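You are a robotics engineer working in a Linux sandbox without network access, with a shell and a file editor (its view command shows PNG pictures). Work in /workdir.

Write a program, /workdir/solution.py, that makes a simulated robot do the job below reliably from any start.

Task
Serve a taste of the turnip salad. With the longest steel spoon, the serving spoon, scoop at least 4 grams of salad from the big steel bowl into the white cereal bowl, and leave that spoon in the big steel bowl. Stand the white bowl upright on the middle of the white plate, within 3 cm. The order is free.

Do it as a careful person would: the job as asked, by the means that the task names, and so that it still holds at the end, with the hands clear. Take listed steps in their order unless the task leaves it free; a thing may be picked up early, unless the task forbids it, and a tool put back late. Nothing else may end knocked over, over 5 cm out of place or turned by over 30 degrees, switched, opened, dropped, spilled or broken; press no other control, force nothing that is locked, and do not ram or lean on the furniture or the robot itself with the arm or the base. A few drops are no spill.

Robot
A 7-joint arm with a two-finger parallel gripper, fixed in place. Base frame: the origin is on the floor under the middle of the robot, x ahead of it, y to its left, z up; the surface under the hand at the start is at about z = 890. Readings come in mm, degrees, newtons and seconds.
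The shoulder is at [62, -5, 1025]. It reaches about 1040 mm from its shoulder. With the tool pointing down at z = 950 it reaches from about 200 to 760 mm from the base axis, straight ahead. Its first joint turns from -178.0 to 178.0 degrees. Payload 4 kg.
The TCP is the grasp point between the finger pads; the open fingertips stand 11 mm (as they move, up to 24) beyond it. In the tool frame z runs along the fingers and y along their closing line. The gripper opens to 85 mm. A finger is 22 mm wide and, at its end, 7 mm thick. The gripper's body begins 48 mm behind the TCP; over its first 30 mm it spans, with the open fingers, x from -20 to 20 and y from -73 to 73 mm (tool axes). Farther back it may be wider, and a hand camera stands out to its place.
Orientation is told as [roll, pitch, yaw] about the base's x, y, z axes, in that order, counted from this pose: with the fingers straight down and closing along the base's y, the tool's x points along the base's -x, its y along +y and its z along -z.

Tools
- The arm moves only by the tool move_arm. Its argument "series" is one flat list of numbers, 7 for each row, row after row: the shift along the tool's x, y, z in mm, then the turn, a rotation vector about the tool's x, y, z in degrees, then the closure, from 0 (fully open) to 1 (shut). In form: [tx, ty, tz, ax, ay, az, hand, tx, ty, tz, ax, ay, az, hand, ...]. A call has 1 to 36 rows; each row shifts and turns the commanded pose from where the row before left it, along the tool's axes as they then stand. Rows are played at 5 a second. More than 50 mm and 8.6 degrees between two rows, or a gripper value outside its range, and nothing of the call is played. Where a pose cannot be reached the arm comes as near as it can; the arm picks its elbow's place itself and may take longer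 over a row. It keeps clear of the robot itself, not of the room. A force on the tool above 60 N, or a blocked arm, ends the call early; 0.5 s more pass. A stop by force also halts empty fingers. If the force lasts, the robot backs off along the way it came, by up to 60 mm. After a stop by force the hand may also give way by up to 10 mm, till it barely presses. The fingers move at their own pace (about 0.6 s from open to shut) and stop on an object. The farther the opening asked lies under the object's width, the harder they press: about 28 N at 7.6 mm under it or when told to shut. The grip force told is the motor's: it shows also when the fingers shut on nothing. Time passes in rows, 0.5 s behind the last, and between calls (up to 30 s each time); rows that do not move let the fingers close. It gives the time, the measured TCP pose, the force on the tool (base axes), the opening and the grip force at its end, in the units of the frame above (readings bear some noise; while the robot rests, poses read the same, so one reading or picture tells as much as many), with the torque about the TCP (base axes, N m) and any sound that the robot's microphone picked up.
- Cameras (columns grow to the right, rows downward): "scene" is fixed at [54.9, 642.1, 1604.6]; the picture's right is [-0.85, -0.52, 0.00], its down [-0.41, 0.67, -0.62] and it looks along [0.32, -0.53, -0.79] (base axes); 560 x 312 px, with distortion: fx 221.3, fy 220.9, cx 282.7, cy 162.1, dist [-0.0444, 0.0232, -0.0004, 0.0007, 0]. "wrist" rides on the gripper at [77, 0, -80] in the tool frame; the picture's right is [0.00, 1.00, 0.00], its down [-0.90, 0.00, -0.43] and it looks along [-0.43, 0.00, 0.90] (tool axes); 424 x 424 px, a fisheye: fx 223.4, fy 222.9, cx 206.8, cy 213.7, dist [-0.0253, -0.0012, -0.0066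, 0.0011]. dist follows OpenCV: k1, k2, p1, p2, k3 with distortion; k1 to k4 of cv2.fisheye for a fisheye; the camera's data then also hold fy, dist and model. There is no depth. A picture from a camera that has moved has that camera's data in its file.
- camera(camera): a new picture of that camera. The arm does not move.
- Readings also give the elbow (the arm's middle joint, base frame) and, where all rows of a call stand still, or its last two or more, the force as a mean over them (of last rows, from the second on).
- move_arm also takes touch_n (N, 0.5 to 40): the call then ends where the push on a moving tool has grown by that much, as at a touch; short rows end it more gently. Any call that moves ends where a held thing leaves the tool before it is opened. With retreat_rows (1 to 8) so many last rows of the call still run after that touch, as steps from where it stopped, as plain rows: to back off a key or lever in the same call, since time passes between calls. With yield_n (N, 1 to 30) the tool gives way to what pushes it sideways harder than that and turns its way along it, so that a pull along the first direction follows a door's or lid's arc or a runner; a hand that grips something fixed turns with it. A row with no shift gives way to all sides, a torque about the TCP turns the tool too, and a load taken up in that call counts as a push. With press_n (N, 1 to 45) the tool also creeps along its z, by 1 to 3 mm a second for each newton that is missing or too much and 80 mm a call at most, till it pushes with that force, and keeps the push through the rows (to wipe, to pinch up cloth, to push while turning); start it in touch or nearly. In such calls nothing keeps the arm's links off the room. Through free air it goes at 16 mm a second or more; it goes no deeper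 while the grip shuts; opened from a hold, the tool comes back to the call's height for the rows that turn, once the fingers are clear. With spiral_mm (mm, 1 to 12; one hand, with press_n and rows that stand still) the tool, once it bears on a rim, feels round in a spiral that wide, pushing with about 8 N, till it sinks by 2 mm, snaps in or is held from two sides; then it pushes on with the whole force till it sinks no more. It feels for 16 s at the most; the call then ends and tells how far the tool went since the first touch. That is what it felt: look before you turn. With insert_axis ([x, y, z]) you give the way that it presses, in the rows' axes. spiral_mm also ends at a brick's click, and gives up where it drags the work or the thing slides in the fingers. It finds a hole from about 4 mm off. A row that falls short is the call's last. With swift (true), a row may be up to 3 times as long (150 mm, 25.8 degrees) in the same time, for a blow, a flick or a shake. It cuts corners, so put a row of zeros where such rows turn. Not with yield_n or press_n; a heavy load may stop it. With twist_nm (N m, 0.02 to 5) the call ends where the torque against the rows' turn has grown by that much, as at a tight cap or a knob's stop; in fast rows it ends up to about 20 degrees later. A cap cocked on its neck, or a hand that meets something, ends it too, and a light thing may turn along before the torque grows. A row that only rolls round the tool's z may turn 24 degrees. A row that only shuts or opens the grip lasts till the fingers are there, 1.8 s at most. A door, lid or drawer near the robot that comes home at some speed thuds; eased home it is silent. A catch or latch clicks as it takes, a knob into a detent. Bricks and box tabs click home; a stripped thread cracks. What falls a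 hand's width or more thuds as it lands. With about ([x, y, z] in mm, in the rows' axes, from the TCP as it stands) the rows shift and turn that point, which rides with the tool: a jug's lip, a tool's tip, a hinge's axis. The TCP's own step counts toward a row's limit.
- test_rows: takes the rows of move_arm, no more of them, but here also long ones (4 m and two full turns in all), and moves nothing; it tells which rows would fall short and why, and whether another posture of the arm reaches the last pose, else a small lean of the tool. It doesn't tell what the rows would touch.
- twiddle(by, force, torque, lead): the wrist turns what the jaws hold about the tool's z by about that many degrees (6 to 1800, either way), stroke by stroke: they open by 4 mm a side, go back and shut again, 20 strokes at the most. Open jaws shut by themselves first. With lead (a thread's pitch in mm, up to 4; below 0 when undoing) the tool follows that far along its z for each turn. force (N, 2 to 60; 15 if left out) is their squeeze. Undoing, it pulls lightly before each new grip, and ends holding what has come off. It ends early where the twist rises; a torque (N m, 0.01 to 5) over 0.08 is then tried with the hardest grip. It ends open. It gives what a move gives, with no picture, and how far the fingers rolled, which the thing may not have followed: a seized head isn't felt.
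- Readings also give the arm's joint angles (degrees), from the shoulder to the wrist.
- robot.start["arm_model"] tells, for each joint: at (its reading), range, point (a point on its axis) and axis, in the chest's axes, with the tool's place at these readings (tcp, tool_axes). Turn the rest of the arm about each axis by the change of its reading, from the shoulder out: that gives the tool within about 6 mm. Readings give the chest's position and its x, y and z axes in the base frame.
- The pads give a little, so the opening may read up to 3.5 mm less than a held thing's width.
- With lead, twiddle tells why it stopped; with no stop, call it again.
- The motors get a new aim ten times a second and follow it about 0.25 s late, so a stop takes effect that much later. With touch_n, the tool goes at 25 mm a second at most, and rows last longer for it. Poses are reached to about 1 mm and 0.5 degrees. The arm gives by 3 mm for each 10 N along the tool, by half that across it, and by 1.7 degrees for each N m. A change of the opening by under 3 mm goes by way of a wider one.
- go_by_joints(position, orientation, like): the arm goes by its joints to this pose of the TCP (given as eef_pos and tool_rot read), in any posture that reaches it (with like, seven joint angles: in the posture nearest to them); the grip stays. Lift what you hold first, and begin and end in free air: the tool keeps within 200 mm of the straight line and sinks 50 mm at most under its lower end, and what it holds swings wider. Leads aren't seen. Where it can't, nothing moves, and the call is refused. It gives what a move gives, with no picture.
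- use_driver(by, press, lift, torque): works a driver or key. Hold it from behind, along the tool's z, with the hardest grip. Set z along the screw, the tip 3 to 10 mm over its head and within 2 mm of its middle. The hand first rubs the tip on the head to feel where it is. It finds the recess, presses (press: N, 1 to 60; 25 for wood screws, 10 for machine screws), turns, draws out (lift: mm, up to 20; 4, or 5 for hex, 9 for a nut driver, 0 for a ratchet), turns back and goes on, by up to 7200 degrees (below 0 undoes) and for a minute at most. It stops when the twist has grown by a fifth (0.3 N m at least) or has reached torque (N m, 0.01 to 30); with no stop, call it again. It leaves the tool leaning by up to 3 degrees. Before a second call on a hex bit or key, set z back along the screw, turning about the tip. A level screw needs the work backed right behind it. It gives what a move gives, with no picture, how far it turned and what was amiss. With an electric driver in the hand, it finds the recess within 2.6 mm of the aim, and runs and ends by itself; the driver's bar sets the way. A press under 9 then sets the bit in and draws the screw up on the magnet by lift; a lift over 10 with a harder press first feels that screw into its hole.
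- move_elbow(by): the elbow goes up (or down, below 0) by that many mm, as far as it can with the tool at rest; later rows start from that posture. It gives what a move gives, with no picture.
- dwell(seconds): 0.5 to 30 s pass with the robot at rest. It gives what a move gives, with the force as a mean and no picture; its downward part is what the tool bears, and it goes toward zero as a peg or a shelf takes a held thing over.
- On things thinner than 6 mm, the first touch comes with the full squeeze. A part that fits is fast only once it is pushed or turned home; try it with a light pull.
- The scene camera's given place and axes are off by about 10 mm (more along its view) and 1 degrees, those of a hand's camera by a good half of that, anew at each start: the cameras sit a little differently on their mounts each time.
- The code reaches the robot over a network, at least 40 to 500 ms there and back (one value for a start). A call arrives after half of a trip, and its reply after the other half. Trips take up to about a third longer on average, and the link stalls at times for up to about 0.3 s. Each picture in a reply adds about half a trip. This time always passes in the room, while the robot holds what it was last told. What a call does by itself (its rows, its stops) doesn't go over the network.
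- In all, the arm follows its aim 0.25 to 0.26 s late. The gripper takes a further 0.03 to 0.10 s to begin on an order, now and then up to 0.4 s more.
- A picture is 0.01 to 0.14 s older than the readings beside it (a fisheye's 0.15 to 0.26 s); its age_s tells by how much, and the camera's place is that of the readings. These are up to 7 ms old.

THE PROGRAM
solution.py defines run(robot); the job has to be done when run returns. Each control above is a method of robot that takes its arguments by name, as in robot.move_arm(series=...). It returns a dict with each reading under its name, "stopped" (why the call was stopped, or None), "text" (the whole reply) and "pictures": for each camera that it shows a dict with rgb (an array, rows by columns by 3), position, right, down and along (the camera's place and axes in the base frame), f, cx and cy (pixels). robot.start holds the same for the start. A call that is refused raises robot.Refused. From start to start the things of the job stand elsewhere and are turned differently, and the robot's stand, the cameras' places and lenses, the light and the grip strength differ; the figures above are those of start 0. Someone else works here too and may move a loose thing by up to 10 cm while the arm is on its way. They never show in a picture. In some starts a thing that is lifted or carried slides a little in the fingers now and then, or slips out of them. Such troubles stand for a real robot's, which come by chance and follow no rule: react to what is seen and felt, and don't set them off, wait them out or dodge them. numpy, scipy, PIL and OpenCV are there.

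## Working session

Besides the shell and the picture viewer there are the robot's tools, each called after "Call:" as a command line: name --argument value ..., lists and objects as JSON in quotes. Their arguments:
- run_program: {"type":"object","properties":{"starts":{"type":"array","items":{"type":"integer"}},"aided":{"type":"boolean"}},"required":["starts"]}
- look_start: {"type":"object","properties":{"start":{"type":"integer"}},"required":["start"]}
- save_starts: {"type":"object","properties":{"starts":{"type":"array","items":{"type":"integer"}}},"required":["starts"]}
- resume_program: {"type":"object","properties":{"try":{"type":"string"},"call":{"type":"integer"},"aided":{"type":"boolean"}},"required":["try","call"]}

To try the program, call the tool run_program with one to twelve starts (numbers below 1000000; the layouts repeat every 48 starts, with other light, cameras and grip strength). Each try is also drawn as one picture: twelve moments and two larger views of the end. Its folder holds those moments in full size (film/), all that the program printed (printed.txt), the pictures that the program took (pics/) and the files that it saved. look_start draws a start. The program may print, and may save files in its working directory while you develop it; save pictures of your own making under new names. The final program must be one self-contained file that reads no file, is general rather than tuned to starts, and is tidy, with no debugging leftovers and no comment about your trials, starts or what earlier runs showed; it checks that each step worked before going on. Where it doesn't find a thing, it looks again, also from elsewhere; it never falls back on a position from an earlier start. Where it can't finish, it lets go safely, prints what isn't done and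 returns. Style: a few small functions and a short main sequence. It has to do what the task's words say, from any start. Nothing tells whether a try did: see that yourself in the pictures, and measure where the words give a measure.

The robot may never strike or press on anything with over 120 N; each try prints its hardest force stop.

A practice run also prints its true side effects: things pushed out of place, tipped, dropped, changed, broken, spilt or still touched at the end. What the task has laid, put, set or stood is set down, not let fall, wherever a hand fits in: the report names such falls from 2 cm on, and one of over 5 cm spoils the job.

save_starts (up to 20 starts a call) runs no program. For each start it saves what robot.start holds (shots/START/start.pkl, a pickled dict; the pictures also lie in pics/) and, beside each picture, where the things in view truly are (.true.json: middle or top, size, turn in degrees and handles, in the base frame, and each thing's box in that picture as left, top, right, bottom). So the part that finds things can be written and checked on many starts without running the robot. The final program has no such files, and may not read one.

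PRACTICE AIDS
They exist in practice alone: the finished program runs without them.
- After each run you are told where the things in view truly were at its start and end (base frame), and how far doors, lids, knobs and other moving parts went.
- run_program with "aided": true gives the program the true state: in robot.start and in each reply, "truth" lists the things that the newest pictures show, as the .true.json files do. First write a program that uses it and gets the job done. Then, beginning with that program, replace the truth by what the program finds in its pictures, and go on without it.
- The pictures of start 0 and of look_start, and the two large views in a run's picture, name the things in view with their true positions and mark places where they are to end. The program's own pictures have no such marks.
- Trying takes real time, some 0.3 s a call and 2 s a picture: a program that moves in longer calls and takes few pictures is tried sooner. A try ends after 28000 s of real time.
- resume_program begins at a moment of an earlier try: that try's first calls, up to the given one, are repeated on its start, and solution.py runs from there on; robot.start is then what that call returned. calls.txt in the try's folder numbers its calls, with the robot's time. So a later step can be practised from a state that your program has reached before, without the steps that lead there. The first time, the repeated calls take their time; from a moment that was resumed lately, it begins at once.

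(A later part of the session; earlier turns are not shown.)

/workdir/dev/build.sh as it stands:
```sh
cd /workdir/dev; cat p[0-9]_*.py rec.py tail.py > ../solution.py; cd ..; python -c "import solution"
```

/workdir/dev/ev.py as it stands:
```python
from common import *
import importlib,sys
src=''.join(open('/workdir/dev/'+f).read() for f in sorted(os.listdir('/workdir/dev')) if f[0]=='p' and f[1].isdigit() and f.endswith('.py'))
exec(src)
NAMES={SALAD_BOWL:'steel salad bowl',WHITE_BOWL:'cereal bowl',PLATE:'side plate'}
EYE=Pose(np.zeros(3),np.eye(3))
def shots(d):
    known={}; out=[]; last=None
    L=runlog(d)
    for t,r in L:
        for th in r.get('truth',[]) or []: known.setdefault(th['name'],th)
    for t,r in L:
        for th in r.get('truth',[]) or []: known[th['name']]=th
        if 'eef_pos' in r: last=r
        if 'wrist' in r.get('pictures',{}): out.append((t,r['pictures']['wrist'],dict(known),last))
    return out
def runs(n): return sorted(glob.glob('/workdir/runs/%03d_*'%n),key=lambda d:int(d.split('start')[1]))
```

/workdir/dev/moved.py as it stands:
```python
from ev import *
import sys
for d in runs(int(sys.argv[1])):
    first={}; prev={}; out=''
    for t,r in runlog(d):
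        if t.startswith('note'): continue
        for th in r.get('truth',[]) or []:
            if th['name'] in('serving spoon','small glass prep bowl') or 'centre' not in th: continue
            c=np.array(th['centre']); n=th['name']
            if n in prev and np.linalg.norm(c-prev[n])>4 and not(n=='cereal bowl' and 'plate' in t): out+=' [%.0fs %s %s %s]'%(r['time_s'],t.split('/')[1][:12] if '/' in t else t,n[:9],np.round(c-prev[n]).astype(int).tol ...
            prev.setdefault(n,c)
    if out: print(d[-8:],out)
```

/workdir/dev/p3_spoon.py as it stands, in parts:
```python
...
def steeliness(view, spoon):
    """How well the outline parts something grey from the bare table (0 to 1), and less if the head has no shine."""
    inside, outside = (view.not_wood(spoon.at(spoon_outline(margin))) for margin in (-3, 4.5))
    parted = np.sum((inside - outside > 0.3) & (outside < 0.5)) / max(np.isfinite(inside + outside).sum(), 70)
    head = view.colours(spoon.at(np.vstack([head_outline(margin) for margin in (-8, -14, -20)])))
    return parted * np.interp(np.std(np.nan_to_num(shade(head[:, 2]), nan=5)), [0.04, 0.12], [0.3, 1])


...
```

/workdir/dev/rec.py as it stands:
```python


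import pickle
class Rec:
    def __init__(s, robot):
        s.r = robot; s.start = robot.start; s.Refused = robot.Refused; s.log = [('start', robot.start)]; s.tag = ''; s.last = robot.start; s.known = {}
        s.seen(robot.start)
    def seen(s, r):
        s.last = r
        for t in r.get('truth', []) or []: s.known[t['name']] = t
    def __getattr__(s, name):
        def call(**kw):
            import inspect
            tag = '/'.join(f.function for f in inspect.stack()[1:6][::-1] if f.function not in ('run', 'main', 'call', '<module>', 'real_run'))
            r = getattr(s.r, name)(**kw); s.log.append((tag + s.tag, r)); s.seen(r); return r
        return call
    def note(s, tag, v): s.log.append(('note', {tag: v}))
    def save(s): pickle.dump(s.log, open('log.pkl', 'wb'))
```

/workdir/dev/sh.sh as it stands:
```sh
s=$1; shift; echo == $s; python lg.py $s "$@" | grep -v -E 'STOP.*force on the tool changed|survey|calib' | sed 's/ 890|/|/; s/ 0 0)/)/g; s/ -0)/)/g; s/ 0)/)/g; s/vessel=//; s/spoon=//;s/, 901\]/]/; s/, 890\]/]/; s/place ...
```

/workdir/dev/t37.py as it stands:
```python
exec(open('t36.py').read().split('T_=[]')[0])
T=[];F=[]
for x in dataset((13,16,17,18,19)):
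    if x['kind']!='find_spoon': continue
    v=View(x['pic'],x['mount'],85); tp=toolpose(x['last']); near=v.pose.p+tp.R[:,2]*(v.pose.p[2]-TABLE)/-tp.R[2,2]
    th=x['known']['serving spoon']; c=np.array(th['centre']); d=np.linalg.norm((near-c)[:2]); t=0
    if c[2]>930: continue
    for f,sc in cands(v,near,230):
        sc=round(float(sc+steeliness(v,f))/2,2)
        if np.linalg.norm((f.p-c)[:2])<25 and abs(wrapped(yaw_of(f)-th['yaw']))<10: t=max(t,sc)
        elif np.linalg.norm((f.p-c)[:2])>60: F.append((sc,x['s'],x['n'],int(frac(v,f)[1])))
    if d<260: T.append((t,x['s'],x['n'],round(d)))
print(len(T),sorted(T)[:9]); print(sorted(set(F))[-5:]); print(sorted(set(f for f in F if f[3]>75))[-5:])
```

```bash
cd /workdir/dev; (time python t37.py) 2>&1 | tail -8; sed -i 's/max(np.isfinite(inside + outside).sum(), 70)/max(np.isfinite(inside + outside).sum(), 85)/' p3_spoon.py; sh build.sh; python t37.py 2>&1 | tail -4; cat t36.py | head -30
```

```text
124 [(0, '138', 11, 256), (0.55, '138', 9, 98), (0.55, '217', 5, 193), (0.56, '217', 8, 193), (0.57, '184', 3, 136), (0.57, '184', 4, 138), (0.59, '138', 6, 4), (0.6, '138', 7, 253), (0.64, '138', 5, 157)]
[(0.57, '217', 15, 67), (0.63, '217', 18, 67), (0.65, '217', 18, 68), (0.66, '217', 15, 64), (0.68, '217', 15, 64)]
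[(0.45, '217', 12, 91), (0.45, '232', 2, 91), (0.46, '104', 2, 91), (0.47, '217', 9, 91), (0.48, '217', 9, 91)]

real	0m55.867s
user	0m55.279s
sys	0m0.508s
124 [(0, '138', 11, 256), (0.55, '138', 9, 98), (0.55, '217', 5, 193), (0.56, '217', 8, 193), (0.57, '184', 3, 136), (0.57, '184', 4, 138), (0.59, '138', 6, 4), (0.6, '138', 7, 253), (0.63, '138', 5, 157)]
[(0.52, '217', 15, 67), (0.57, '217', 18, 67), (0.59, '217', 18, 68), (0.6, '217', 15, 64), (0.61, '217', 15, 64)]
[(0.45, '217', 12, 91), (0.45, '232', 2, 91), (0.46, '104', 2, 91), (0.47, '217', 9, 91), (0.48, '217', 9, 91)]
from ds import *
def frac(view,spoon):
    inside, outside = (view.not_wood(spoon.at(spoon_outline(margin))) for margin in (-3, 4.5))
    return np.sum((inside - outside > 0.3) & (outside < 0.5)) / max(np.isfinite(inside + outside).sum(), 30), np.isfinite(inside+outside).sum()
def cands(view, near, reach):
    cell, half = 3., 52
    grid = level_grid(near, 12, reach + 140, cell)
    marks = np.nan_to_num(view.not_wood(grid), nan=0.3); guesses = []
    for yaw in range(0, 360, 5):
        pattern = np.zeros((2 * half + 1, 2 * half + 1))
        for margin, weight in ((-3.5, 1), (9, -1)):
            x, y, _ = np.round(spoon_outline(margin) @ turn('z', yaw).T / cell).astype(int).T
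            np.add.at(pattern, (y + half, x + half), weight)
        scores = match(marks - 0.3, pattern)
        guesses.append((scores.max(), *grid.reshape(-1, 3)[scores.argmax(), :2], yaw))
    return [refit(view, lying(*guess[1:])) for guess in sorted(guesses, reverse=True)[:5]]
T_=[];F_=[]
for x in dataset((16,)):
    if x['kind']!='find_spoon': continue
    v=View(x['pic'],x['mount'],85); tp=toolpose(x['last']); near=v.pose.p+tp.R[:,2]*(v.pose.p[2]-TABLE)/-tp.R[2,2]
    th=x['known']['serving spoon']; c=np.array(th['centre']); best=None
    for f in cands(v,near,230):
        ok=np.linalg.norm((f.p-c)[:2])<25 and abs(wrapped(yaw_of(f)-th['yaw']))<10
        sh=np.std(np.nan_to_num(shade(v.colours(f.at(head_outline(-12)))[:, 2]), nan=5))
        row=(round(float(frac(v,f)[0]),2),round(float(outline_score(v,f)),2),round(float(sh),2),int(frac(v,f)[1]),x['s'],x['n'])
        if ok: best=max(best or row,row)
        elif np.linalg.norm((f.p-c)[:2])>60: F_.append(row)
    if best: T_.append(best)
    if x['s']=='138' and x['n']>2: print(x['n'],round(np.linalg.norm((near-c)[:2])),best,end=' ; ')
print('\nTRUE',sorted(T_)[:6]); print('FALSE',sorted(F_)[-4:],sorted(F_,key=lambda r:r[1])[-4:])
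```

Call:
run_program --starts '[269,270,265,282,243,245,260,264,275,279,271,254]' --aided true

```text
start 269: the program ran to its end; ended at 413 s after 199 calls; force stops 0; side effects: none; picture: runs/022_start269/film.png
truly, at the start (base frame, mm): serving spoon middle [729.0, 498.0, 901.0], turned -27.0 degrees; steel salad bowl middle [397.0, -19.0, 953.0], turned -83.0 degrees; cereal bowl middle [370.0, 270.0, 924.0], turned 90.0 degrees; side plate middle [303.0, 475.0, 900.0], turned 88.0 degrees
truly, at the end (base frame, mm): serving spoon middle [400.0, 37.0, 991.0], turned -92.0 degrees; steel salad bowl middle [397.0, -19.0, 953.0], turned -83.0 degrees; cereal bowl middle [307.0, 474.0, 930.0], turned 160.0 degrees; side plate middle [303.0, 475.0, 900.0], turned 88.0 degrees; small glass prep bowl middle [503.0, 420.0, 913.0], turned 90.0 degrees; small glass prep bowl middle [514.0, 523.0, 913.0], turned 130.0 degrees; small glass prep bowl middle [599.0, 311.0, 913.0], turned 170.0 degrees; measuring tablespoon middle [582.0, 213.0, 900.0], turned 38.0 degrees

start 270: the program ran to its end; ended at 329 s after 177 calls; force stops 0; side effects: none; picture: runs/022_start270/film.png
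truly, at the start (base frame, mm): serving spoon middle [794.0, 450.0, 901.0], turned 176.0 degrees; steel salad bowl middle [368.0, -22.0, 953.0], turned 90.0 degrees; cereal bowl middle [286.0, 225.0, 924.0], turned -30.0 degrees; side plate middle [256.0, 464.0, 900.0], turned -84.0 degrees; small glass prep bowl middle [453.0, 370.0, 913.0], turned 90.0 degrees; small glass prep bowl middle [549.0, 261.0, 913.0], turned 170.0 degrees; measuring tablespoon middle [532.0, 163.0, 900.0], turned 38.0 degrees; small glass prep bowl middle [464.0, 473.0, 913.0], turned 130.0 degrees
truly, at the end (base frame, mm): serving spoon middle [372.0, 33.0, 992.0], turned -93.0 degrees; steel salad bowl middle [368.0, -22.0, 953.0], turned 90.0 degrees; cereal bowl middle [260.0, 464.0, 930.0], turned 35.0 degrees; side plate middle [256.0, 464.0, 900.0], turned -83.0 degrees; small glass prep bowl middle [453.0, 370.0, 913.0], turned 90.0 degrees; small glass prep bowl middle [464.0, 473.0, 913.0], turned 130.0 degrees; small glass prep bowl middle [549.0, 261.0, 913.0], turned 170.0 degrees; measuring tablespoon middle [532.0, 163.0, 900.0], turned 38.0 degrees
truly, parts that move: processor spindle turns from 0 (shut) to 360 (open) degrees: 0 at the start, 0 to 0 on the way, 0 at the end

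start 265: the program ran to its end; ended at 870 s after 585 calls; force stops 0; side effects: none; picture: runs/022_start265/film.png
truly, at the start (base frame, mm): serving spoon middle [796.0, 512.0, 901.0], turned -171.0 degrees; steel salad bowl middle [368.0, 28.0, 953.0], turned 90.0 degrees; cereal bowl middle [288.0, 276.0, 924.0], turned 97.0 degrees; side plate middle [290.0, 540.0, 900.0], turned 90.0 degrees; measuring tablespoon middle [532.0, 213.0, 900.0], turned 38.0 degrees; small glass prep bowl middle [549.0, 311.0, 913.0], turned 170.0 degrees; small glass prep bowl middle [453.0, 420.0, 913.0], turned 90.0 degrees; measuring teaspoon middle [659.0, 198.0, 897.0], turned 15.0 degrees; small glass prep bowl middle [464.0, 523.0, 913.0], turned 130.0 degrees
truly, at the end (base frame, mm): serving spoon middle [368.0, 84.0, 982.0], turned -76.0 degrees; steel salad bowl middle [368.0, 28.0, 953.0], turned 90.0 degrees; cereal bowl middle [291.0, 536.0, 930.0], turned -172.0 degrees; side plate middle [290.0, 540.0, 900.0], turned 90.0 degrees; small glass prep bowl middle [453.0, 420.0, 913.0], turned 90.0 degrees; small glass prep bowl middle [464.0, 523.0, 913.0], turned 130.0 degrees; small glass prep bowl middle [549.0, 311.0, 913.0], turned 170.0 degrees; measuring tablespoon middle [532.0, 213.0, 900.0], turned 38.0 degrees
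truly, parts that move: processor spindle turns from 0 (shut) to 360 (open) degrees: 0 at the start, 0 to 0 on the way, 0 at the end
Serving the salad is not done: the serving spoon could not be gripped.

start 282: the program ran to its end; ended at 290 s after 142 calls; force stops 0; side effects: none; picture: runs/022_start282/film.png
truly, at the start (base frame, mm): serving spoon middle [485.0, 668.0, 901.0], turned -85.0 degrees; steel salad bowl middle [523.0, -3.0, 953.0], turned 135.0 degrees; cereal bowl middle [330.0, 127.0, 924.0], turned -29.0 degrees; side plate middle [100.0, 252.0, 900.0], turned -48.0 degrees
truly, at the end (base frame, mm): serving spoon middle [522.0, 50.0, 989.0], turned -91.0 degrees; steel salad bowl middle [523.0, -3.0, 953.0], turned 135.0 degrees; cereal bowl middle [105.0, 253.0, 930.0], turned 26.0 degrees; side plate middle [100.0, 252.0, 900.0], turned -48.0 degrees; small glass prep bowl middle [241.0, 415.0, 913.0], turned 175.0 degrees; small glass prep bowl middle [306.0, 334.0, 913.0], turned 135.0 degrees
truly, parts that move: processor spindle turns from 0 (shut) to 360 (open) degrees: 0 at the start, 0 to 0 on the way, 0 at the end

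start 243: the program ran to its end; ended at 257 s after 134 calls; force stops 0; side effects: none; picture: runs/022_start243/film.png
truly, at the start (base frame, mm): serving spoon middle [657.0, 544.0, 901.0], turned -117.0 degrees; steel salad bowl middle [368.0, 28.0, 953.0], turned 90.0 degrees; cereal bowl middle [283.0, 287.0, 924.0], turned -39.0 degrees; side plate middle [265.0, 584.0, 900.0], turned -108.0 degrees; measuring tablespoon middle [532.0, 213.0, 900.0], turned 38.0 degrees; black spatula middle [628.0, 108.0, 896.0], turned 6.0 degrees
truly, at the end (base frame, mm): serving spoon middle [364.0, 87.0, 990.0], turned -84.0 degrees; steel salad bowl middle [368.0, 28.0, 953.0], turned 90.0 degrees; cereal bowl middle [268.0, 586.0, 930.0], turned 60.0 degrees; side plate middle [265.0, 584.0, 900.0], turned -108.0 degrees; small glass prep bowl middle [453.0, 420.0, 913.0], turned 90.0 degrees; small glass prep bowl middle [464.0, 523.0, 913.0], turned 130.0 degrees; small glass prep bowl middle [549.0, 311.0, 913.0], turned 170.0 degrees
truly, parts that move: processor spindle turns from 0 (shut) to 360 (open) degrees: 0 at the start, 0 to 0 on the way, 0 at the end

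start 245: the program ran to its end; ended at 482 s after 266 calls; force stops 0; side effects: none; picture: runs/022_start245/film.png
truly, at the start (base frame, mm): serving spoon middle [636.0, 503.0, 901.0], turned -121.0 degrees; steel salad bowl middle [368.0, 28.0, 953.0], turned 90.0 degrees; cereal bowl middle [340.0, 255.0, 924.0], turned 5.0 degrees; side plate middle [263.0, 495.0, 900.0], turned 72.0 degrees; measuring tablespoon middle [532.0, 213.0, 900.0], turned 38.0 degrees; black spatula middle [628.0, 108.0, 896.0], turned 6.0 degrees; small glass prep bowl middle [549.0, 311.0, 913.0], turned 170.0 degrees
truly, at the end (base frame, mm): steel salad bowl middle [368.0, 28.0, 953.0], turned 90.0 degrees; cereal bowl middle [268.0, 495.0, 930.0], turned 86.0 degrees; side plate middle [263.0, 495.0, 900.0], turned 72.0 degrees; small glass prep bowl middle [453.0, 420.0, 913.0], turned 90.0 degrees; small glass prep bowl middle [464.0, 523.0, 913.0], turned 130.0 degrees; small glass prep bowl middle [549.0, 311.0, 913.0], turned 170.0 degrees; measuring tablespoon middle [532.0, 213.0, 900.0], turned 38.0 degrees
truly, parts that move: processor spindle turns from 0 (shut) to 360 (open) degrees: 0 at the start, 0 to 0 on the way, 0 at the end
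Serving the salad is not done: the serving spoon is not to be found.

start 260: the program ran to its end; ended at 439 s after 220 calls; force stops 0; side effects: prep bowl was pushed out of place; side plate was pushed out of place; picture: runs/022_start260/film.png
truly, at the start (base frame, mm): serving spoon middle [670.0, 480.0, 901.0], turned 98.0 degrees; steel salad bowl middle [368.0, 78.0, 953.0], turned 90.0 degrees; cereal bowl middle [248.0, 315.0, 924.0], turned 120.0 degrees; side plate middle [290.0, 590.0, 900.0], turned 90.0 degrees; measuring tablespoon middle [532.0, 263.0, 900.0], turned 38.0 degrees; black spatula middle [628.0, 158.0, 896.0], turned 6.0 degrees; small glass prep bowl middle [549.0, 361.0, 913.0], turned 170.0 degrees; measuring teaspoon middle [659.0, 248.0, 897.0], turned 15.0 degrees
truly, at the end (base frame, mm): serving spoon middle [352.0, 134.0, 985.0], turned -74.0 degrees; steel salad bowl middle [368.0, 78.0, 953.0], turned 90.0 degrees; cereal bowl middle [282.0, 738.0, 930.0], turned -146.0 degrees; side plate middle [280.0, 733.0, 900.0], turned 90.0 degrees; small glass prep bowl middle [480.0, 530.0, 913.0], turned 170.0 degrees; small glass prep bowl middle [459.0, 444.0, 913.0], turned 69.0 degrees; small glass prep bowl middle [549.0, 361.0, 913.0], turned 170.0 degrees
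truly, parts that move: processor spindle turns from 0 (shut) to 360 (open) degrees: 0 at the start, 0 to 0 on the way, 0 at the end

start 264: the program ran to its end; ended at 379 s after 179 calls; force stops 0; side effects: none; picture: runs/022_start264/film.png
truly, at the start (base frame, mm): serving spoon middle [662.0, 552.0, 901.0], turned -97.0 degrees; steel salad bowl middle [339.0, -71.0, 953.0], turned -97.0 degrees; cereal bowl middle [280.0, 282.0, 924.0], turned 96.0 degrees; side plate middle [290.0, 540.0, 900.0], turned 90.0 degrees; small glass prep bowl middle [453.0, 420.0, 913.0], turned 90.0 degrees
truly, at the end (base frame, mm): serving spoon middle [355.0, -21.0, 991.0], turned -103.0 degrees; steel salad bowl middle [339.0, -71.0, 953.0], turned -97.0 degrees; cereal bowl middle [291.0, 543.0, 930.0], turned -174.0 degrees; side plate middle [290.0, 540.0, 900.0], turned 90.0 degrees; small glass prep bowl middle [453.0, 420.0, 913.0], turned 90.0 degrees; small glass prep bowl middle [464.0, 523.0, 913.0], turned 130.0 degrees; small glass prep bowl middle [549.0, 311.0, 913.0], turned 170.0 degrees; measuring tablespoon middle [532.0, 213.0, 900.0], turned 38.0 degrees

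start 275: the program ran to its end; ended at 364 s after 174 calls; force stops 0; side effects: none; picture: runs/022_start275/film.png
truly, at the start (base frame, mm): serving spoon middle [716.0, 457.0, 901.0], turned 85.0 degrees; steel salad bowl middle [368.0, 28.0, 953.0], turned 90.0 degrees; cereal bowl middle [275.0, 263.0, 924.0], turned -91.0 degrees; side plate middle [261.0, 601.0, 900.0], turned -76.0 degrees; measuring tablespoon middle [532.0, 213.0, 900.0], turned 38.0 degrees; small glass prep bowl middle [549.0, 311.0, 913.0], turned 170.0 degrees; small glass prep bowl middle [453.0, 420.0, 913.0], turned 90.0 degrees; black spatula middle [628.0, 107.0, 896.0], turned 6.0 degrees; measuring teaspoon middle [659.0, 198.0, 897.0], turned 15.0 degrees
truly, at the end (base frame, mm): serving spoon middle [362.0, 82.0, 992.0], turned -83.0 degrees; steel salad bowl middle [368.0, 28.0, 953.0], turned 90.0 degrees; cereal bowl middle [259.0, 605.0, 930.0], turned 10.0 degrees; side plate middle [261.0, 601.0, 900.0], turned -75.0 degrees; small glass prep bowl middle [464.0, 523.0, 913.0], turned 130.0 degrees; small glass prep bowl middle [453.0, 420.0, 913.0], turned 90.0 degrees; small glass prep bowl middle [549.0, 311.0, 913.0], turned 170.0 degrees
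truly, parts that move: processor spindle turns from 0 (shut) to 360 (open) degrees: 0 at the start, 0 to 0 on the way, 0 at the end

start 279: the program ran to its end; ended at 287 s after 141 calls; force stops 0; side effects: none; picture: runs/022_start279/film.png
truly, at the start (base frame, mm): serving spoon middle [702.0, 394.0, 901.0], turned 96.0 degrees; steel salad bowl middle [346.0, -110.0, 953.0], turned -92.0 degrees; cereal bowl middle [265.0, 246.0, 924.0], turned -117.0 degrees; side plate middle [281.0, 546.0, 900.0], turned -90.0 degrees; measuring tablespoon middle [532.0, 163.0, 900.0], turned 38.0 degrees
truly, at the end (base frame, mm): serving spoon middle [365.0, -58.0, 982.0], turned -111.0 degrees; steel salad bowl middle [346.0, -110.0, 953.0], turned -92.0 degrees; cereal bowl middle [284.0, 548.0, 930.0], turned -20.0 degrees; side plate middle [281.0, 546.0, 900.0], turned -90.0 degrees; small glass prep bowl middle [464.0, 473.0, 913.0], turned 130.0 degrees; small glass prep bowl middle [453.0, 370.0, 913.0], turned 90.0 degrees; small glass prep bowl middle [549.0, 261.0, 913.0], turned 170.0 degrees
truly, parts that move: processor spindle turns from 0 (shut) to 360 (open) degrees: 0 at the start, 0 to 0 on the way, 0 at the end

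start 271: the program ran to its end; ended at 332 s after 163 calls; force stops 0; side effects: none; picture: runs/022_start271/film.png
truly, at the start (base frame, mm): serving spoon middle [774.0, 442.0, 901.0], turned -156.0 degrees; steel salad bowl middle [418.0, -22.0, 953.0], turned 90.0 degrees; cereal bowl middle [341.0, 219.0, 924.0], turned 136.0 degrees; side plate middle [317.0, 520.0, 900.0], turned -166.0 degrees; measuring tablespoon middle [582.0, 163.0, 900.0], turned 38.0 degrees; small glass prep bowl middle [599.0, 261.0, 913.0], turned 170.0 degrees; black spatula middle [678.0, 58.0, 896.0], turned 6.0 degrees; small glass prep bowl middle [503.0, 370.0, 913.0], turned 90.0 degrees
truly, at the end (base frame, mm): serving spoon middle [420.0, 29.0, 991.0], turned -93.0 degrees; steel salad bowl middle [418.0, -22.0, 953.0], turned 90.0 degrees; cereal bowl middle [317.0, 523.0, 930.0], turned -124.0 degrees; side plate middle [317.0, 520.0, 900.0], turned -166.0 degrees; small glass prep bowl middle [503.0, 370.0, 913.0], turned 90.0 degrees; small glass prep bowl middle [514.0, 473.0, 913.0], turned 130.0 degrees; small glass prep bowl middle [599.0, 261.0, 913.0], turned 170.0 degrees

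start 254: the program ran to its end; ended at 299 s after 139 calls; force stops 0; side effects: none; picture: runs/022_start254/film.png
truly, at the start (base frame, mm): serving spoon middle [670.0, 430.0, 901.0], turned 98.0 degrees; steel salad bowl middle [333.0, -47.0, 953.0], turned 11.0 degrees; cereal bowl middle [295.0, 284.0, 924.0], turned -16.0 degrees; side plate middle [268.0, 566.0, 900.0], turned -7.0 degrees; small glass prep bowl middle [453.0, 420.0, 913.0], turned 90.0 degrees
truly, at the end (base frame, mm): serving spoon middle [344.0, 12.0, 991.0], turned -98.0 degrees; steel salad bowl middle [333.0, -47.0, 953.0], turned 11.0 degrees; cereal bowl middle [270.0, 569.0, 930.0], turned 85.0 degrees; side plate middle [268.0, 566.0, 900.0], turned -7.0 degrees; small glass prep bowl middle [453.0, 420.0, 913.0], turned 90.0 degrees; small glass prep bowl middle [464.0, 523.0, 913.0], turned 130.0 degrees; small glass prep bowl middle [549.0, 311.0, 913.0], turned 170.0 degrees; measuring tablespoon middle [532.0, 213.0, 900.0], turned 38.0 degrees
```

```bash
cd /workdir/dev; cp ../solution.py sol_022.py; python moved.py 22; sh sh.sh 265 | head -90
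```

```text
start243  [256s look_down_on cereal bo [-15, 299, 6]]
start245  [481s look_down_on cereal bo [-72, 240, 6]]
start254  [297s look_down_on cereal bo [-25, 285, 6]]
start260  [290s carry_to_pla side plat [-10, 133, 0]] [296s carry_to_pla side plat [0, 10, 0]] [342s look_down_on cereal bo [4, -6, 0]] [438s look_down_on cereal bo [30, 429, 6]]
start264  [378s look_down_on cereal bo [11, 261, 6]]
start265  [869s look_down_on cereal bo [3, 260, 6]]
start269  [411s look_down_on cereal bo [-63, 204, 6]]
start270  [327s look_down_on cereal bo [-26, 239, 6]]
start271  [331s look_down_on cereal bo [-24, 304, 6]]
start275  [363s look_down_on cereal bo [-16, 342, 6]]
start279  [284s look_down_on cereal bo [19, 302, 6]]
start282  [288s look_down_on cereal bo [-225, 126, 6]]
== 265
31s p6 locate white bowl [290,282] 0.82 true [288,276]
55s p10 locate steel bowl [368,28] 0.73 true [368,28]
65s p12 spoon (794 513|-172) 0.85 true [796,512] y-171 t0
68s p13 roll (794 513|-172) roll=0.00 true [796,512] y-171 t0
72s p14 plan grip=(25.0,180,50,) (764 483|-162) 
81s p15 still (794 512|-171) off=0.53 0.89 op 26.3 true [796,512] y-171 t0
86s p16 still (793 512|-171) off=0.96 0.91 op 26.3 true [796,512] y-171 t0
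88s p16 gripped op 9.4 
93s p16 slid op 9.4 
104s p18 spoon (765 482|-162) 0.87 true [766,482] y-162 t3
108s p19 roll (765 482|-162) roll=0.00 true [766,482] y-162 t3
108s p19 grip grip=(-10.0,180,35,-0.0) 
116s p20 still (771 485|-159) off=6.10 0.04 op 26.4 true [691,530] y-176 t3
128s p22 spoon (690 530|-176) 0.84 true [691,530] y-176 t3
132s p23 roll (690 530|-176) roll=0.00 true [691,530] y-176 t3
132s p23 grip grip=(-10.0,180,35,-0.0) 
141s p24 still (692 532|-176) off=2.27 0.73 op 26.3 true [691,530] y-176 t3
146s p25 still (690 531|-176) off=0.66 0.75 op 26.3 true [691,530] y-176 t3
148s p25 gripped op 11.5 
 151s STOP serve/fetch_spoon/lift_spoon/go stopped in row 7: the held thing left the tool; th [] [683,521,1009
151s p25 up op 0.1 
162s p27 spoon (694 530|-176) 0.85 true [695,530] y-176 t0
167s p28 roll (694 530|-176) roll=-5.77 true [695,530] y-176 t0
167s p28 grip grip=(-10.0,180,30,np.float64(5.767931035143896)) 
175s p29 still (696 531|-176) off=1.66 0.73 op 25.5 true [695,530] y-176 t0
180s p30 still (695 531|-176) off=1.49 0.76 op 25.5 true [695,530] y-176 t0
182s p30 gripped op 11.6 
 186s STOP serve/fetch_spoon/lift_spoon/go stopped in row 12: the held thing left the tool; t [] [656,494,1090
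186s p30 up op 0.0 
198s p32 spoon (711 519|-174) 0.81 true [712,519] y-175 t14
202s p33 roll (711 519|-174) roll=-16.00 true [712,519] y-175 t14
202s p33 grip grip=(-10.0,180,30,np.float64(16.0)) 
210s p34 still (716 521|-174) off=5.36 0.72 op 25.9 true [712,519] y-175 t14
215s p35 still (715 519|-173) off=4.50 0.73 op 25.9 true [712,519] y-175 t14
216s p35 gripped op 11.2 
 220s STOP serve/fetch_spoon/lift_spoon/go stopped in row 8: the held thing left the tool; th [] [713,514,1018
220s p35 up op 0.0 
231s p37 spoon (718 525|-173) 0.85 true [719,525] y-173 t0
235s p38 roll (718 525|-173) roll=-9.59 true [719,525] y-173 t0
235s p38 grip grip=(-10.0,180,30,np.float64(9.592944015468541)) 
243s p39 still (719 525|-173) off=0.63 0.73 op 25.3 true [719,525] y-173 t0
248s p40 still (719 526|-173) off=1.26 0.77 op 25.3 true [719,525] y-173 t0
250s p40 gripped op 11.4 
254s p40 up op 11.4 
264s p41 regauge (382 -93 1143|-84 6) 0.16 op 2.2 true [387,-100,1149] y-75 t88
266s p42 stands steel bowl [369,27] 0.71 op 2.2 true [368,28]
277s p42 laid (362 85 979|-84 22) tip=59.29 op 2.2 true [367,86,984] y-75 t98
292s p43 stands steel bowl [369,27] 0.50 true [368,28]
295s p44 resting (368 81 975|-85 29) 0.25 true [367,85,983] y-75 t97
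 306s STOP serve/fetch_spoon/find_spoon/look/travel None row 1 [517,403,1157]
322s p48 spoon (628 108|6) 0.53 true [367,85,983] y-75 t97
325s p49 roll (628 108|6) roll=-16.00 true [367,85,983] y-75 t97
325s p49 grip grip=(-10.0,0,30,np.float64(-16.0)) 
332s p50 still (623 112|6) off=5.92 0.35 op 26.3 true [367,84,982] y-75 t97
367s p57 spoon (626 107|5) 0.54 true [367,84,982] y-76 t97
370s p58 roll (626 107|5) roll=-16.00 true [367,84,982] y-76 t96
370s p58 grip grip=(-10.0,0,30,np.float64(-16.0)) 
377s p59 still (617 112|3) off=10.76 0.40 op 26.7 true [367,84,982] y-76 t96
413s p66 spoon (627 106|6) 0.60 true [367,84,982] y-76 t96
416s p67 roll (627 106|6) roll=-16.00 true [367,84,982] y-76 t96
416s p67 grip grip=(-10.0,0,30,np.float64(-16.0)) 
 419s STOP etch_spoon/lift_spoon/pinch_spoon/travel None row 1 [609,105,995]
424s p68 still (621 109|7) off=6.36 0.33 op 25.4 true [367,84,982] y-76 t96
454s p74 spoon (627 108|6) 0.58 true [367,84,982] y-76 t95
458s p75 roll (627 108|6) roll=-16.00 true [367,84,982] y-76 t95
458s p75 grip grip=(-10.0,0,30,np.float64(-16.0)) 
466s p76 still (617 108|5) off=10.12 0.40 op 25.6 true [367,84,982] y-76 t95
498s p83 spoon (626 107|6) 0.53 true [367,84,982] y-76 t95
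501s p84 roll (626 107|6) roll=-16.00 true [367,84,982] y-76 t95
501s p84 grip grip=(-10.0,0,30,np.float64(-16.0)) 
 504s STOP etch_spoon/lift_spoon/pinch_spoon/travel None row 1 [608,104,994]
511s p85 still (619 107|7) off=7.76 0.39 op 26.2 true [367,84,982] y-76 t95
543s p92 spoon (627 107|5) 0.52 true [367,84,982] y-76 t95
546s p93 roll (627 107|5) roll=-16.00 true [367,84,982] y-76 t95
546s p93 grip grip=(-10.0,0,30,np.float64(-16.0)) 
 550s STOP etch_spoon/lift_spoon/pinch_spoon/travel None row 1 [608,103,992]
555s p94 still (624 109|8) off=3.18 0.34 op 26.3 true [367,84,982] y-76 t94
586s p100 spoon (626 107|5) 0.52 true [367,84,982] y-76 t94
589s p101 roll (626 107|5) roll=-16.00 true [367,84,982] y-76 t94
589s p101 grip grip=(-10.0,0,30,np.float64(-16.0)) 
 593s STOP etch_spoon/lift_spoon/pinch_spoon/travel None row 1 [608,101,993]
598s p102 still (617 107|6) off=9.25 0.43 op 25.8 true [367,84,982] y-76 t94
629s p107 spoon (627 107|5) 0.53 true [368,84,982] y-76 t94
632s p108 roll (627 107|5) roll=-16.00 true [368,84,982] y-76 t94
632s p108 grip grip=(-10.0,0,30,np.float64(-16.0)) 
 636s STOP etch_spoon/lift_spoon/pinch_spoon/travel None row 1 [609,108,994]
642s p109 still (617 111|4) off=10.67 0.43 op 26.4 true [368,84,982] y-76 t94
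678s p116 spoon (628 107|5) 0.52 true [368,84,982] y-76 t94
681s p117 roll (628 107|5) roll=-16.00 true [368,84,982] y-76 t94
```

```bash
cd /workdir/dev; sh sh.sh 245; sh sh.sh 260; cat lg.py; cat mont.py
```

```text
== 245
68s p10 locate white bowl [340,252] 0.76 true [340,255]
92s p14 locate steel bowl [368,28] 0.71 true [368,28]
101s p16 spoon (634 502|-121) 0.87 true [636,503] y-121 t0
 105s STOP ve/fetch_spoon/look_for_roll/look/travel None row 1 [511,301,973]
106s p17 roll (634 502|-121) roll=0.00 true [636,503] y-121 t0
106s p17 grip grip=(-10.0,180,30,-0.0) 
114s p18 still (637 504|-121) off=3.40 0.79 op 25.8 true [636,503] y-121 t0
119s p19 still (636 505|-121) off=3.39 0.79 op 25.8 true [636,503] y-121 t0
120s p19 gripped op 11.4 
125s p19 up op 11.4 
133s p20 regauge (382 -103 1147|-84 -14) 0.56 op 11.4 true [381,-99,1157] y-83 t17
134s p21 stands steel bowl [368,27] 0.59 op 11.4 true [368,28]
144s p21 laid (361 88 988|-84 22) tip=67.55 op 11.4 true [361,86,998] y-82 t24
160s p22 stands steel bowl [367,28] 0.52 true [368,28]
162s p23 resting (361 88 985|-83 23) 0.56 true [362,86,997] y-82 t24
174s p23 regripped op 8.9 
 191s STOP serve/pour/travel None row 1 [289,306,1072]
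194s p24 stands white bowl [340,256] 0.35 op 8.9 true [340,255]
199s p24 poured op 8.9 
206s p25 stands steel bowl [367,28] 0.60 op 8.9 true [368,28]
216s p25 laid (362 86 986|-84 22) tip=65.12 op 8.9 true [363,84,997] y-84 t23
225s p26 locate white bowl [340,256] 0.77 true [340,255]
225s p26 area area=955 
229s p27 stands steel bowl [368,28] 0.49 true [368,28]
231s p28 resting (362 85 983|-84 25) 0.48 true [363,84,995] y-84 t24
244s p28 regripped op 8.9 
263s p29 stands white bowl [340,256] 0.38 op 8.9 true [340,255]
268s p29 poured op 8.9 
276s p30 stands steel bowl [368,28] 0.75 op 8.9 true [368,28]
285s p30 laid (361 85 985|-84 22) tip=64.23 op 8.9 true [362,83,996] y-84 t22
294s p31 locate white bowl [340,256] 0.85 true [340,255]
294s p31 area area=1305 
298s p32 stands steel bowl [367,29] 0.53 true [368,28]
300s p33 resting (389 86 982|-82 25) 0.26 true [392,75,989] y-75 t141
324s p37 spoon (626 107|6) 0.58 true [392,75,989] y-75 t141
328s p38 roll (626 107|6) roll=16.00 true [392,74,989] y-75 t141
328s p38 grip grip=(-10.0,0,30,np.float64(16.0)) 
 331s STOP etch_spoon/lift_spoon/pinch_spoon/travel None row 1 [608,100,995]
336s p39 still (617 105|4) off=9.41 0.50 op 25.9 true [392,74,988] y-75 t141
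341s p40 still (618 105|5) off=8.24 0.45 op 25.9 true [391,74,988] y-75 t142
343s p40 gripped op 21.5 
 366s STOP serve/fetch_spoon/find_spoon/look/travel None row 1 [359,529,1156]
434s p59 locate plate [263,495] 0.81 true [263,495]
439s p60 locate white bowl [340,256] 0.85 true [340,255]
446s p61 stands white bowl [341,253] 0.32 op 41.9 true [340,255]
450s p62 stands white bowl [343,251] 0.20 op 41.9 true [340,255]
454s p62 bowl up op 11.3 
 463s STOP stand_on_plate/carry_to_plate/travel None row 1 [207,458,993]
464s p63 stands plate [263,495] 0.26 op 11.3 true [263,495]
469s p63 down load=2.12 z=953.10 op 11.3 
471s p63 down load=1.18 z=952.70 op 11.3 
474s p63 down load=0.23 z=952.60 op 11.3 
482s p64 locate plate [263,495] 0.80 true [263,495]
482s p64 off off=7.51 0.64 
== 260
70s p9 locate white bowl [239,327] 0.82 true [248,315]
102s p13 locate steel bowl [368,77] 0.70 true [368,78]
 112s STOP serve/fetch_spoon/find_spoon/look/travel None row 1 [555,391,1069]
113s p15 spoon (670 481|98) 0.78 true [670,480] y98 t0
118s p16 roll (670 481|98) roll=0.00 true [670,480] y98 t0
118s p16 grip grip=(-10.0,0,40,0.0) 
124s p17 still (670 483|98) off=1.35 0.56 op 26.2 true [670,480] y98 t0
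130s p18 still (669 482|97) off=1.16 0.56 op 26.2 true [670,480] y98 t0
132s p18 gripped op 11.2 
137s p18 up op 11.2 
146s p19 regauge (337 197 1144|-75 34) 0.44 op 11.2 true [338,190,1152] y-75 t35
148s p20 stands steel bowl [368,78] 0.71 op 11.2 true [368,78]
158s p20 laid (353 133 984|-75 22) tip=63.58 op 11.2 true [354,129,992] y-75 t26
166s p21 stands steel bowl [368,78] 0.51 true [368,78]
168s p22 resting (353 134 982|-74 26) 0.54 true [354,129,992] y-75 t26
180s p22 regripped op 9.1 
201s p23 stands white bowl [248,315] 0.55 op 9.1 true [248,315]
207s p24 stands white bowl [248,315] 0.45 op 9.1 true [248,315]
212s p24 poured op 9.1 
220s p25 stands steel bowl [368,78] 0.72 op 9.1 true [368,78]
231s p25 laid (352 134 981|-75 22 1) tip=60.14 op 9.1 true [353,130,992] y-74 t36
241s p26 locate white bowl [249,315] 0.86 true [248,315]
241s p26 area area=2007 
246s p27 stands steel bowl [369,78] 0.51 true [368,78]
249s p28 resting (342 174 995|-78 34) 0.28 true [352,134,986] y-74 t33
 260s STOP on_plate/locate/look_down_on/look/travel None row 1 [244,500,1107]
261s p29 locate plate [290,590] 0.83 true [290,590]
266s p30 locate white bowl [249,315] 0.87 true [248,315]
274s p31 stands white bowl [250,315] 0.33 op 41.6 true [248,315]
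278s p32 stands white bowl [250,314] 0.17 op 41.6 true [248,315]
282s p32 bowl up op 9.7 
 292s STOP stand_on_plate/carry_to_plate/travel None row 1 [254,530,993]
293s p33 stands plate [370,630] 0.34 op 4.7 true [280,725]
296s p34 stands plate [442,672] 0.39 op 4.7 true [280,733]
300s p35 stands plate [516,712] 0.39 op 4.7 true [280,733]
314s p35 down load=2.65 z=982.90 op 4.1 
316s p35 down load=1.31 z=982.50 op 4.1 
319s p35 down load=2.63 z=980.70 op 4.1 
322s p35 down load=1.65 z=979.50 op 3.5 
324s p35 down load=1.54 z=979.20 op 3.5 
327s p35 down load=1.45 z=977.70 op 3.5 
329s p35 down load=1.63 z=976.60 op 3.5 
332s p35 down load=0.83 z=976.00 op 3.5 
343s p36 locate plate [470,652] 0.11 true [280,733]
 384s STOP on_plate/locate/look_down_on/look/travel None row 1 [245,618,1108]
385s p42 locate plate [280,733] 0.86 true [280,733]
390s p43 locate white bowl [253,309] 0.87 true [252,309]
397s p44 stands white bowl [254,309] 0.32 op 42.4 true [252,309]
401s p45 stands white bowl [254,309] 0.16 op 42.4 true [252,309]
407s p45 bowl up op 10.5 
 419s STOP stand_on_plate/carry_to_plate/travel None row 1 [248,671,992]
420s p46 stands plate [281,733] 0.27 op 10.5 true [280,733]
426s p46 down load=1.99 z=961.00 op 10.5 
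428s p46 down load=0.25 z=960.90 op 10.5 
438s p47 locate plate [281,734] 0.79 true [280,733]
438s p47 off off=6.51 0.74 
from ev import *
import sys
def fmt(v):
    if isinstance(v,tuple) and len(v)==2 and getattr(v[1],'shape',0)==(3,3):
        p,R=v; y,pi,r=Rotation.from_matrix(R).as_euler('ZYX',degrees=True); return '(%.0f %.0f %.0f|%.0f %.0f %.0f)'%(*p,y,pi,r)
    if isinstance(v,np.ndarray): return str(np.round(v).astype(int).tolist())
    if isinstance(v,(float,np.floating)): return '%.2f'%v
    if isinstance(v,dict): return '{'+', '.join(f'{k}:{fmt(x)}' for k,x in v.items())+'}'
    return str(v)
def show(d,only=None,stops=True):
    known={}; last=None; n=0
    for t,r in runlog(d):
        if t.startswith('note:'):
            if only and not any(o in t for o in only): continue
            s=known.get('serving spoon'); x=''
            if 'spoon' in r and s: x=' true %s y%.0f t%.0f'%(np.round(s.get('centre',s.get('middle'))).astype(int).tolist(),s.get('yaw',0),s.get('tilt',0))
            if 'vessel' in r:
                th=known.get({'steel bowl':'steel salad bowl','white bowl':'cereal bowl','plate':'side plate'}[r['vessel']])
                if th: x=' true %s'%np.round(th.get('centre',th.get('middle'))[:2]).astype(int).tolist()
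            print('%.0fs p%d'%(last['time_s'],n),t[5:],' '.join(f'{k}={fmt(v)}' for k,v in r.items()),'op %.1f'%last['opening'],x)
            continue
        for th in r.get('truth',[]) or []: known[th['name']]=th
        if 'wrist' in r.get('pictures',{}): n+=1
        if 'eef_pos' in r:
            last=r
            oor=[k for k in r if k.startswith('out of reach')]
            if stops and (oor or r.get('stopped')): print('   %.0fs STOP'%r['time_s'],t[-40:],str(r.get('stopped'))[:50],oor and str(r[oor[0]])[:90],np.round(r['eef_pos']).astype(int).tolist())
if __name__=='__main__':
    show(lastrun(sys.argv[1]) if len(sys.argv[1])<9 else sys.argv[1],sys.argv[2:] or None)
import sys,glob,numpy as np
from PIL import Image, ImageDraw
from ev import *
s=sys.argv[1]; d=sorted(glob.glob('/workdir/runs/*_start%s'%s))[-1]
pics=[(t,r) for t,r in runlog(d) if not t.startswith('note') and t!='start' and 'wrist' in r.get('pictures',{})]
ids=[int(a) for a in sys.argv[2:]]
W=min(len(ids),3); H=(len(ids)+W-1)//W
im=Image.new('RGB',(424*W,424*H))
    p=Image.fromarray(pics[i-2][1]['pictures']['wrist']['rgb']); ImageDraw.Draw(p).text((3,3),'p%d %.0fs'%(i,pics[i-2][1].get('time_s',0)),fill='yellow'); im.paste(p,(424*(k%W),424*(k//W)))
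im.save('out/a.png')
```

```bash
cd /workdir/dev; python mont.py 260 30 31 32 33 34 35; cp out/a.png out/m260.png; python mont.py 245 24 26 28 31 32 33; cp out/a.png out/m245.png; for s in 269 270 282 243 264 275 279 271 254; do echo "$s $(sh sh.sh $s area resting regripped SLIP| grep -v == | sed 's/^[0-9]*s p[0-9]* //' | cut -c1-70| tr '\n' ';')"; done
```

```text
269 resting (402 33 982|-93 24) 0.50 true [403,31,994] y-92 t24;regripped op 8.9 ;area area=1332 ;resting (401 40 981|-93 27) 0.58 true [401,37,992] y-93 t27;regripped op 8.7 ;area area=1602 ;resting (400 40 982|-92 27) 0.55 true [400,36,992] y-92 t27; 393s STOP stand_on_plate/carry_to_plate/travel None row 1 [242,442,99;
270  68s STOP ve/fetch_spoon/look_for_roll/look/travel None row 1 [561,464;resting (371 38 985|-94 24) 0.53 true [372,33,995] y-94 t24;regripped op 9.1 ; 226s STOP serve/pour/travel None row 1 [234,286,1070];area area=2532 ;resting (372 37 983|-93 25) 0.50 true [372,33,993] y-93 t25; 308s STOP stand_on_plate/carry_to_plate/travel None row 1 [192,440,99;
282  95s STOP ve/fetch_spoon/look_for_roll/look/travel None row 1 [508,432;resting (523 57 985|-91 24) 0.61 true [523,53,995] y-90 t24;regripped op 9.2 ;area area=2090 ;resting (522 54 981|-92 26) 0.53 true [522,50,990] y-91 t28; 269s STOP stand_on_plate/carry_to_plate/travel None row 1 [32,264,996; 289s STOP on_plate/locate/look_down_on/look/travel None row 1 [30,240;
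243  69s STOP ve/fetch_spoon/look_for_roll/look/travel None row 1 [550,337;resting (362 85 984|-84 24) 0.59 true [362,82,994] y-83 t24;regripped op 9.3 ; 155s STOP serve/pour/travel None row 1 [226,341,1074];area area=2410 ;resting (363 90 980|-85 29) 0.48 true [364,87,990] y-84 t29; 208s STOP on_plate/locate/look_down_on/look/travel None row 1 [229,48; 239s STOP stand_on_plate/carry_to_plate/travel None row 1 [232,522,99;
264  78s STOP serve/locate/look_down_on/look/travel None row 1 [320,0,1222; 96s STOP ve/fetch_spoon/look_for_roll/look/travel None row 1 [632,322; 123s STOP etch_spoon/hold_over_bowl/look/travel/go stopped in row 13:;SLIPPED op 0.0 ;resting (376 15 985|-103 42) 0.14 true [616,519] y-108 t0; 162s STOP ve/fetch_spoon/look_for_roll/look/travel None row 1 [542,29;resting (356 -15 982|-105 26) 0.43 true [356,-23,994] y-102 t24;regripped op 9.4 ; 264s STOP serve/pour/travel None row 1 [229,331,1069];area area=2345 ;resting (354 -22 977|-104 27) 0.47 true [355,-21,992] y-103 t26; 339s STOP stand_on_plate/lift_bowl/travel None row 1 [197,345,1044];
275  101s STOP serve/fetch_spoon/find_spoon/look/travel None row 1 [507,41;resting (362 81 982|-85 25) 0.55 true [363,83,995] y-84 t24;regripped op 8.2 ;area area=1413 ;resting (357 94 985|-85 27) 0.51 true [360,88,995] y-84 t25;regripped op 9.2 ;area area=1860 ;resting (360 87 983|-83 25) 0.58 true [362,82,992] y-83 t26; 313s STOP on_plate/locate/look_down_on/look/travel None row 1 [228,49; 345s STOP stand_on_plate/carry_to_plate/travel None row 1 [227,539,99;
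279  83s STOP serve/fetch_spoon/find_spoon/look/travel None row 1 [578,321;resting (370 -49 983|-110 27) 0.58 true [367,-56,991] y-111 t28;regripped op 9.6 ;area area=3289 ;resting (368 -49 974|-111 34) 0.56 true [365,-58,982] y-111 t35; 233s STOP on_plate/locate/look_down_on/look/travel None row 1 [242,45; 267s STOP stand_on_plate/carry_to_plate/travel None row 1 [241,489,99; 286s STOP on_plate/locate/look_down_on/look/travel None row 1 [243,44;
271 resting (417 22 973|-95 28) 0.35 true [420,34,994] y-92 t24;regripped op 9.0 ; 154s STOP serve/pour/travel None row 1 [300,276,1074];area area=0 ;resting (423 51 987|-93 26) 0.47 true [422,45,996] y-94 t26;regripped op 9.2 ;area area=2498 ;resting (419 31 981|-92 25) 0.48 true [420,29,991] y-93 t26; 278s STOP on_plate/locate/look_down_on/look/travel None row 1 [277,43; 311s STOP stand_on_plate/carry_to_plate/travel None row 1 [268,469,99;
254 resting (341 8 984|-98 23) 0.49 true [341,8,996] y-98 t22;regripped op 8.6 ;area area=2516 ;resting (345 16 984|-97 26) 0.53 true [344,12,993] y-98 t28; 274s STOP stand_on_plate/carry_to_plate/travel None row 1 [235,506,99;
```

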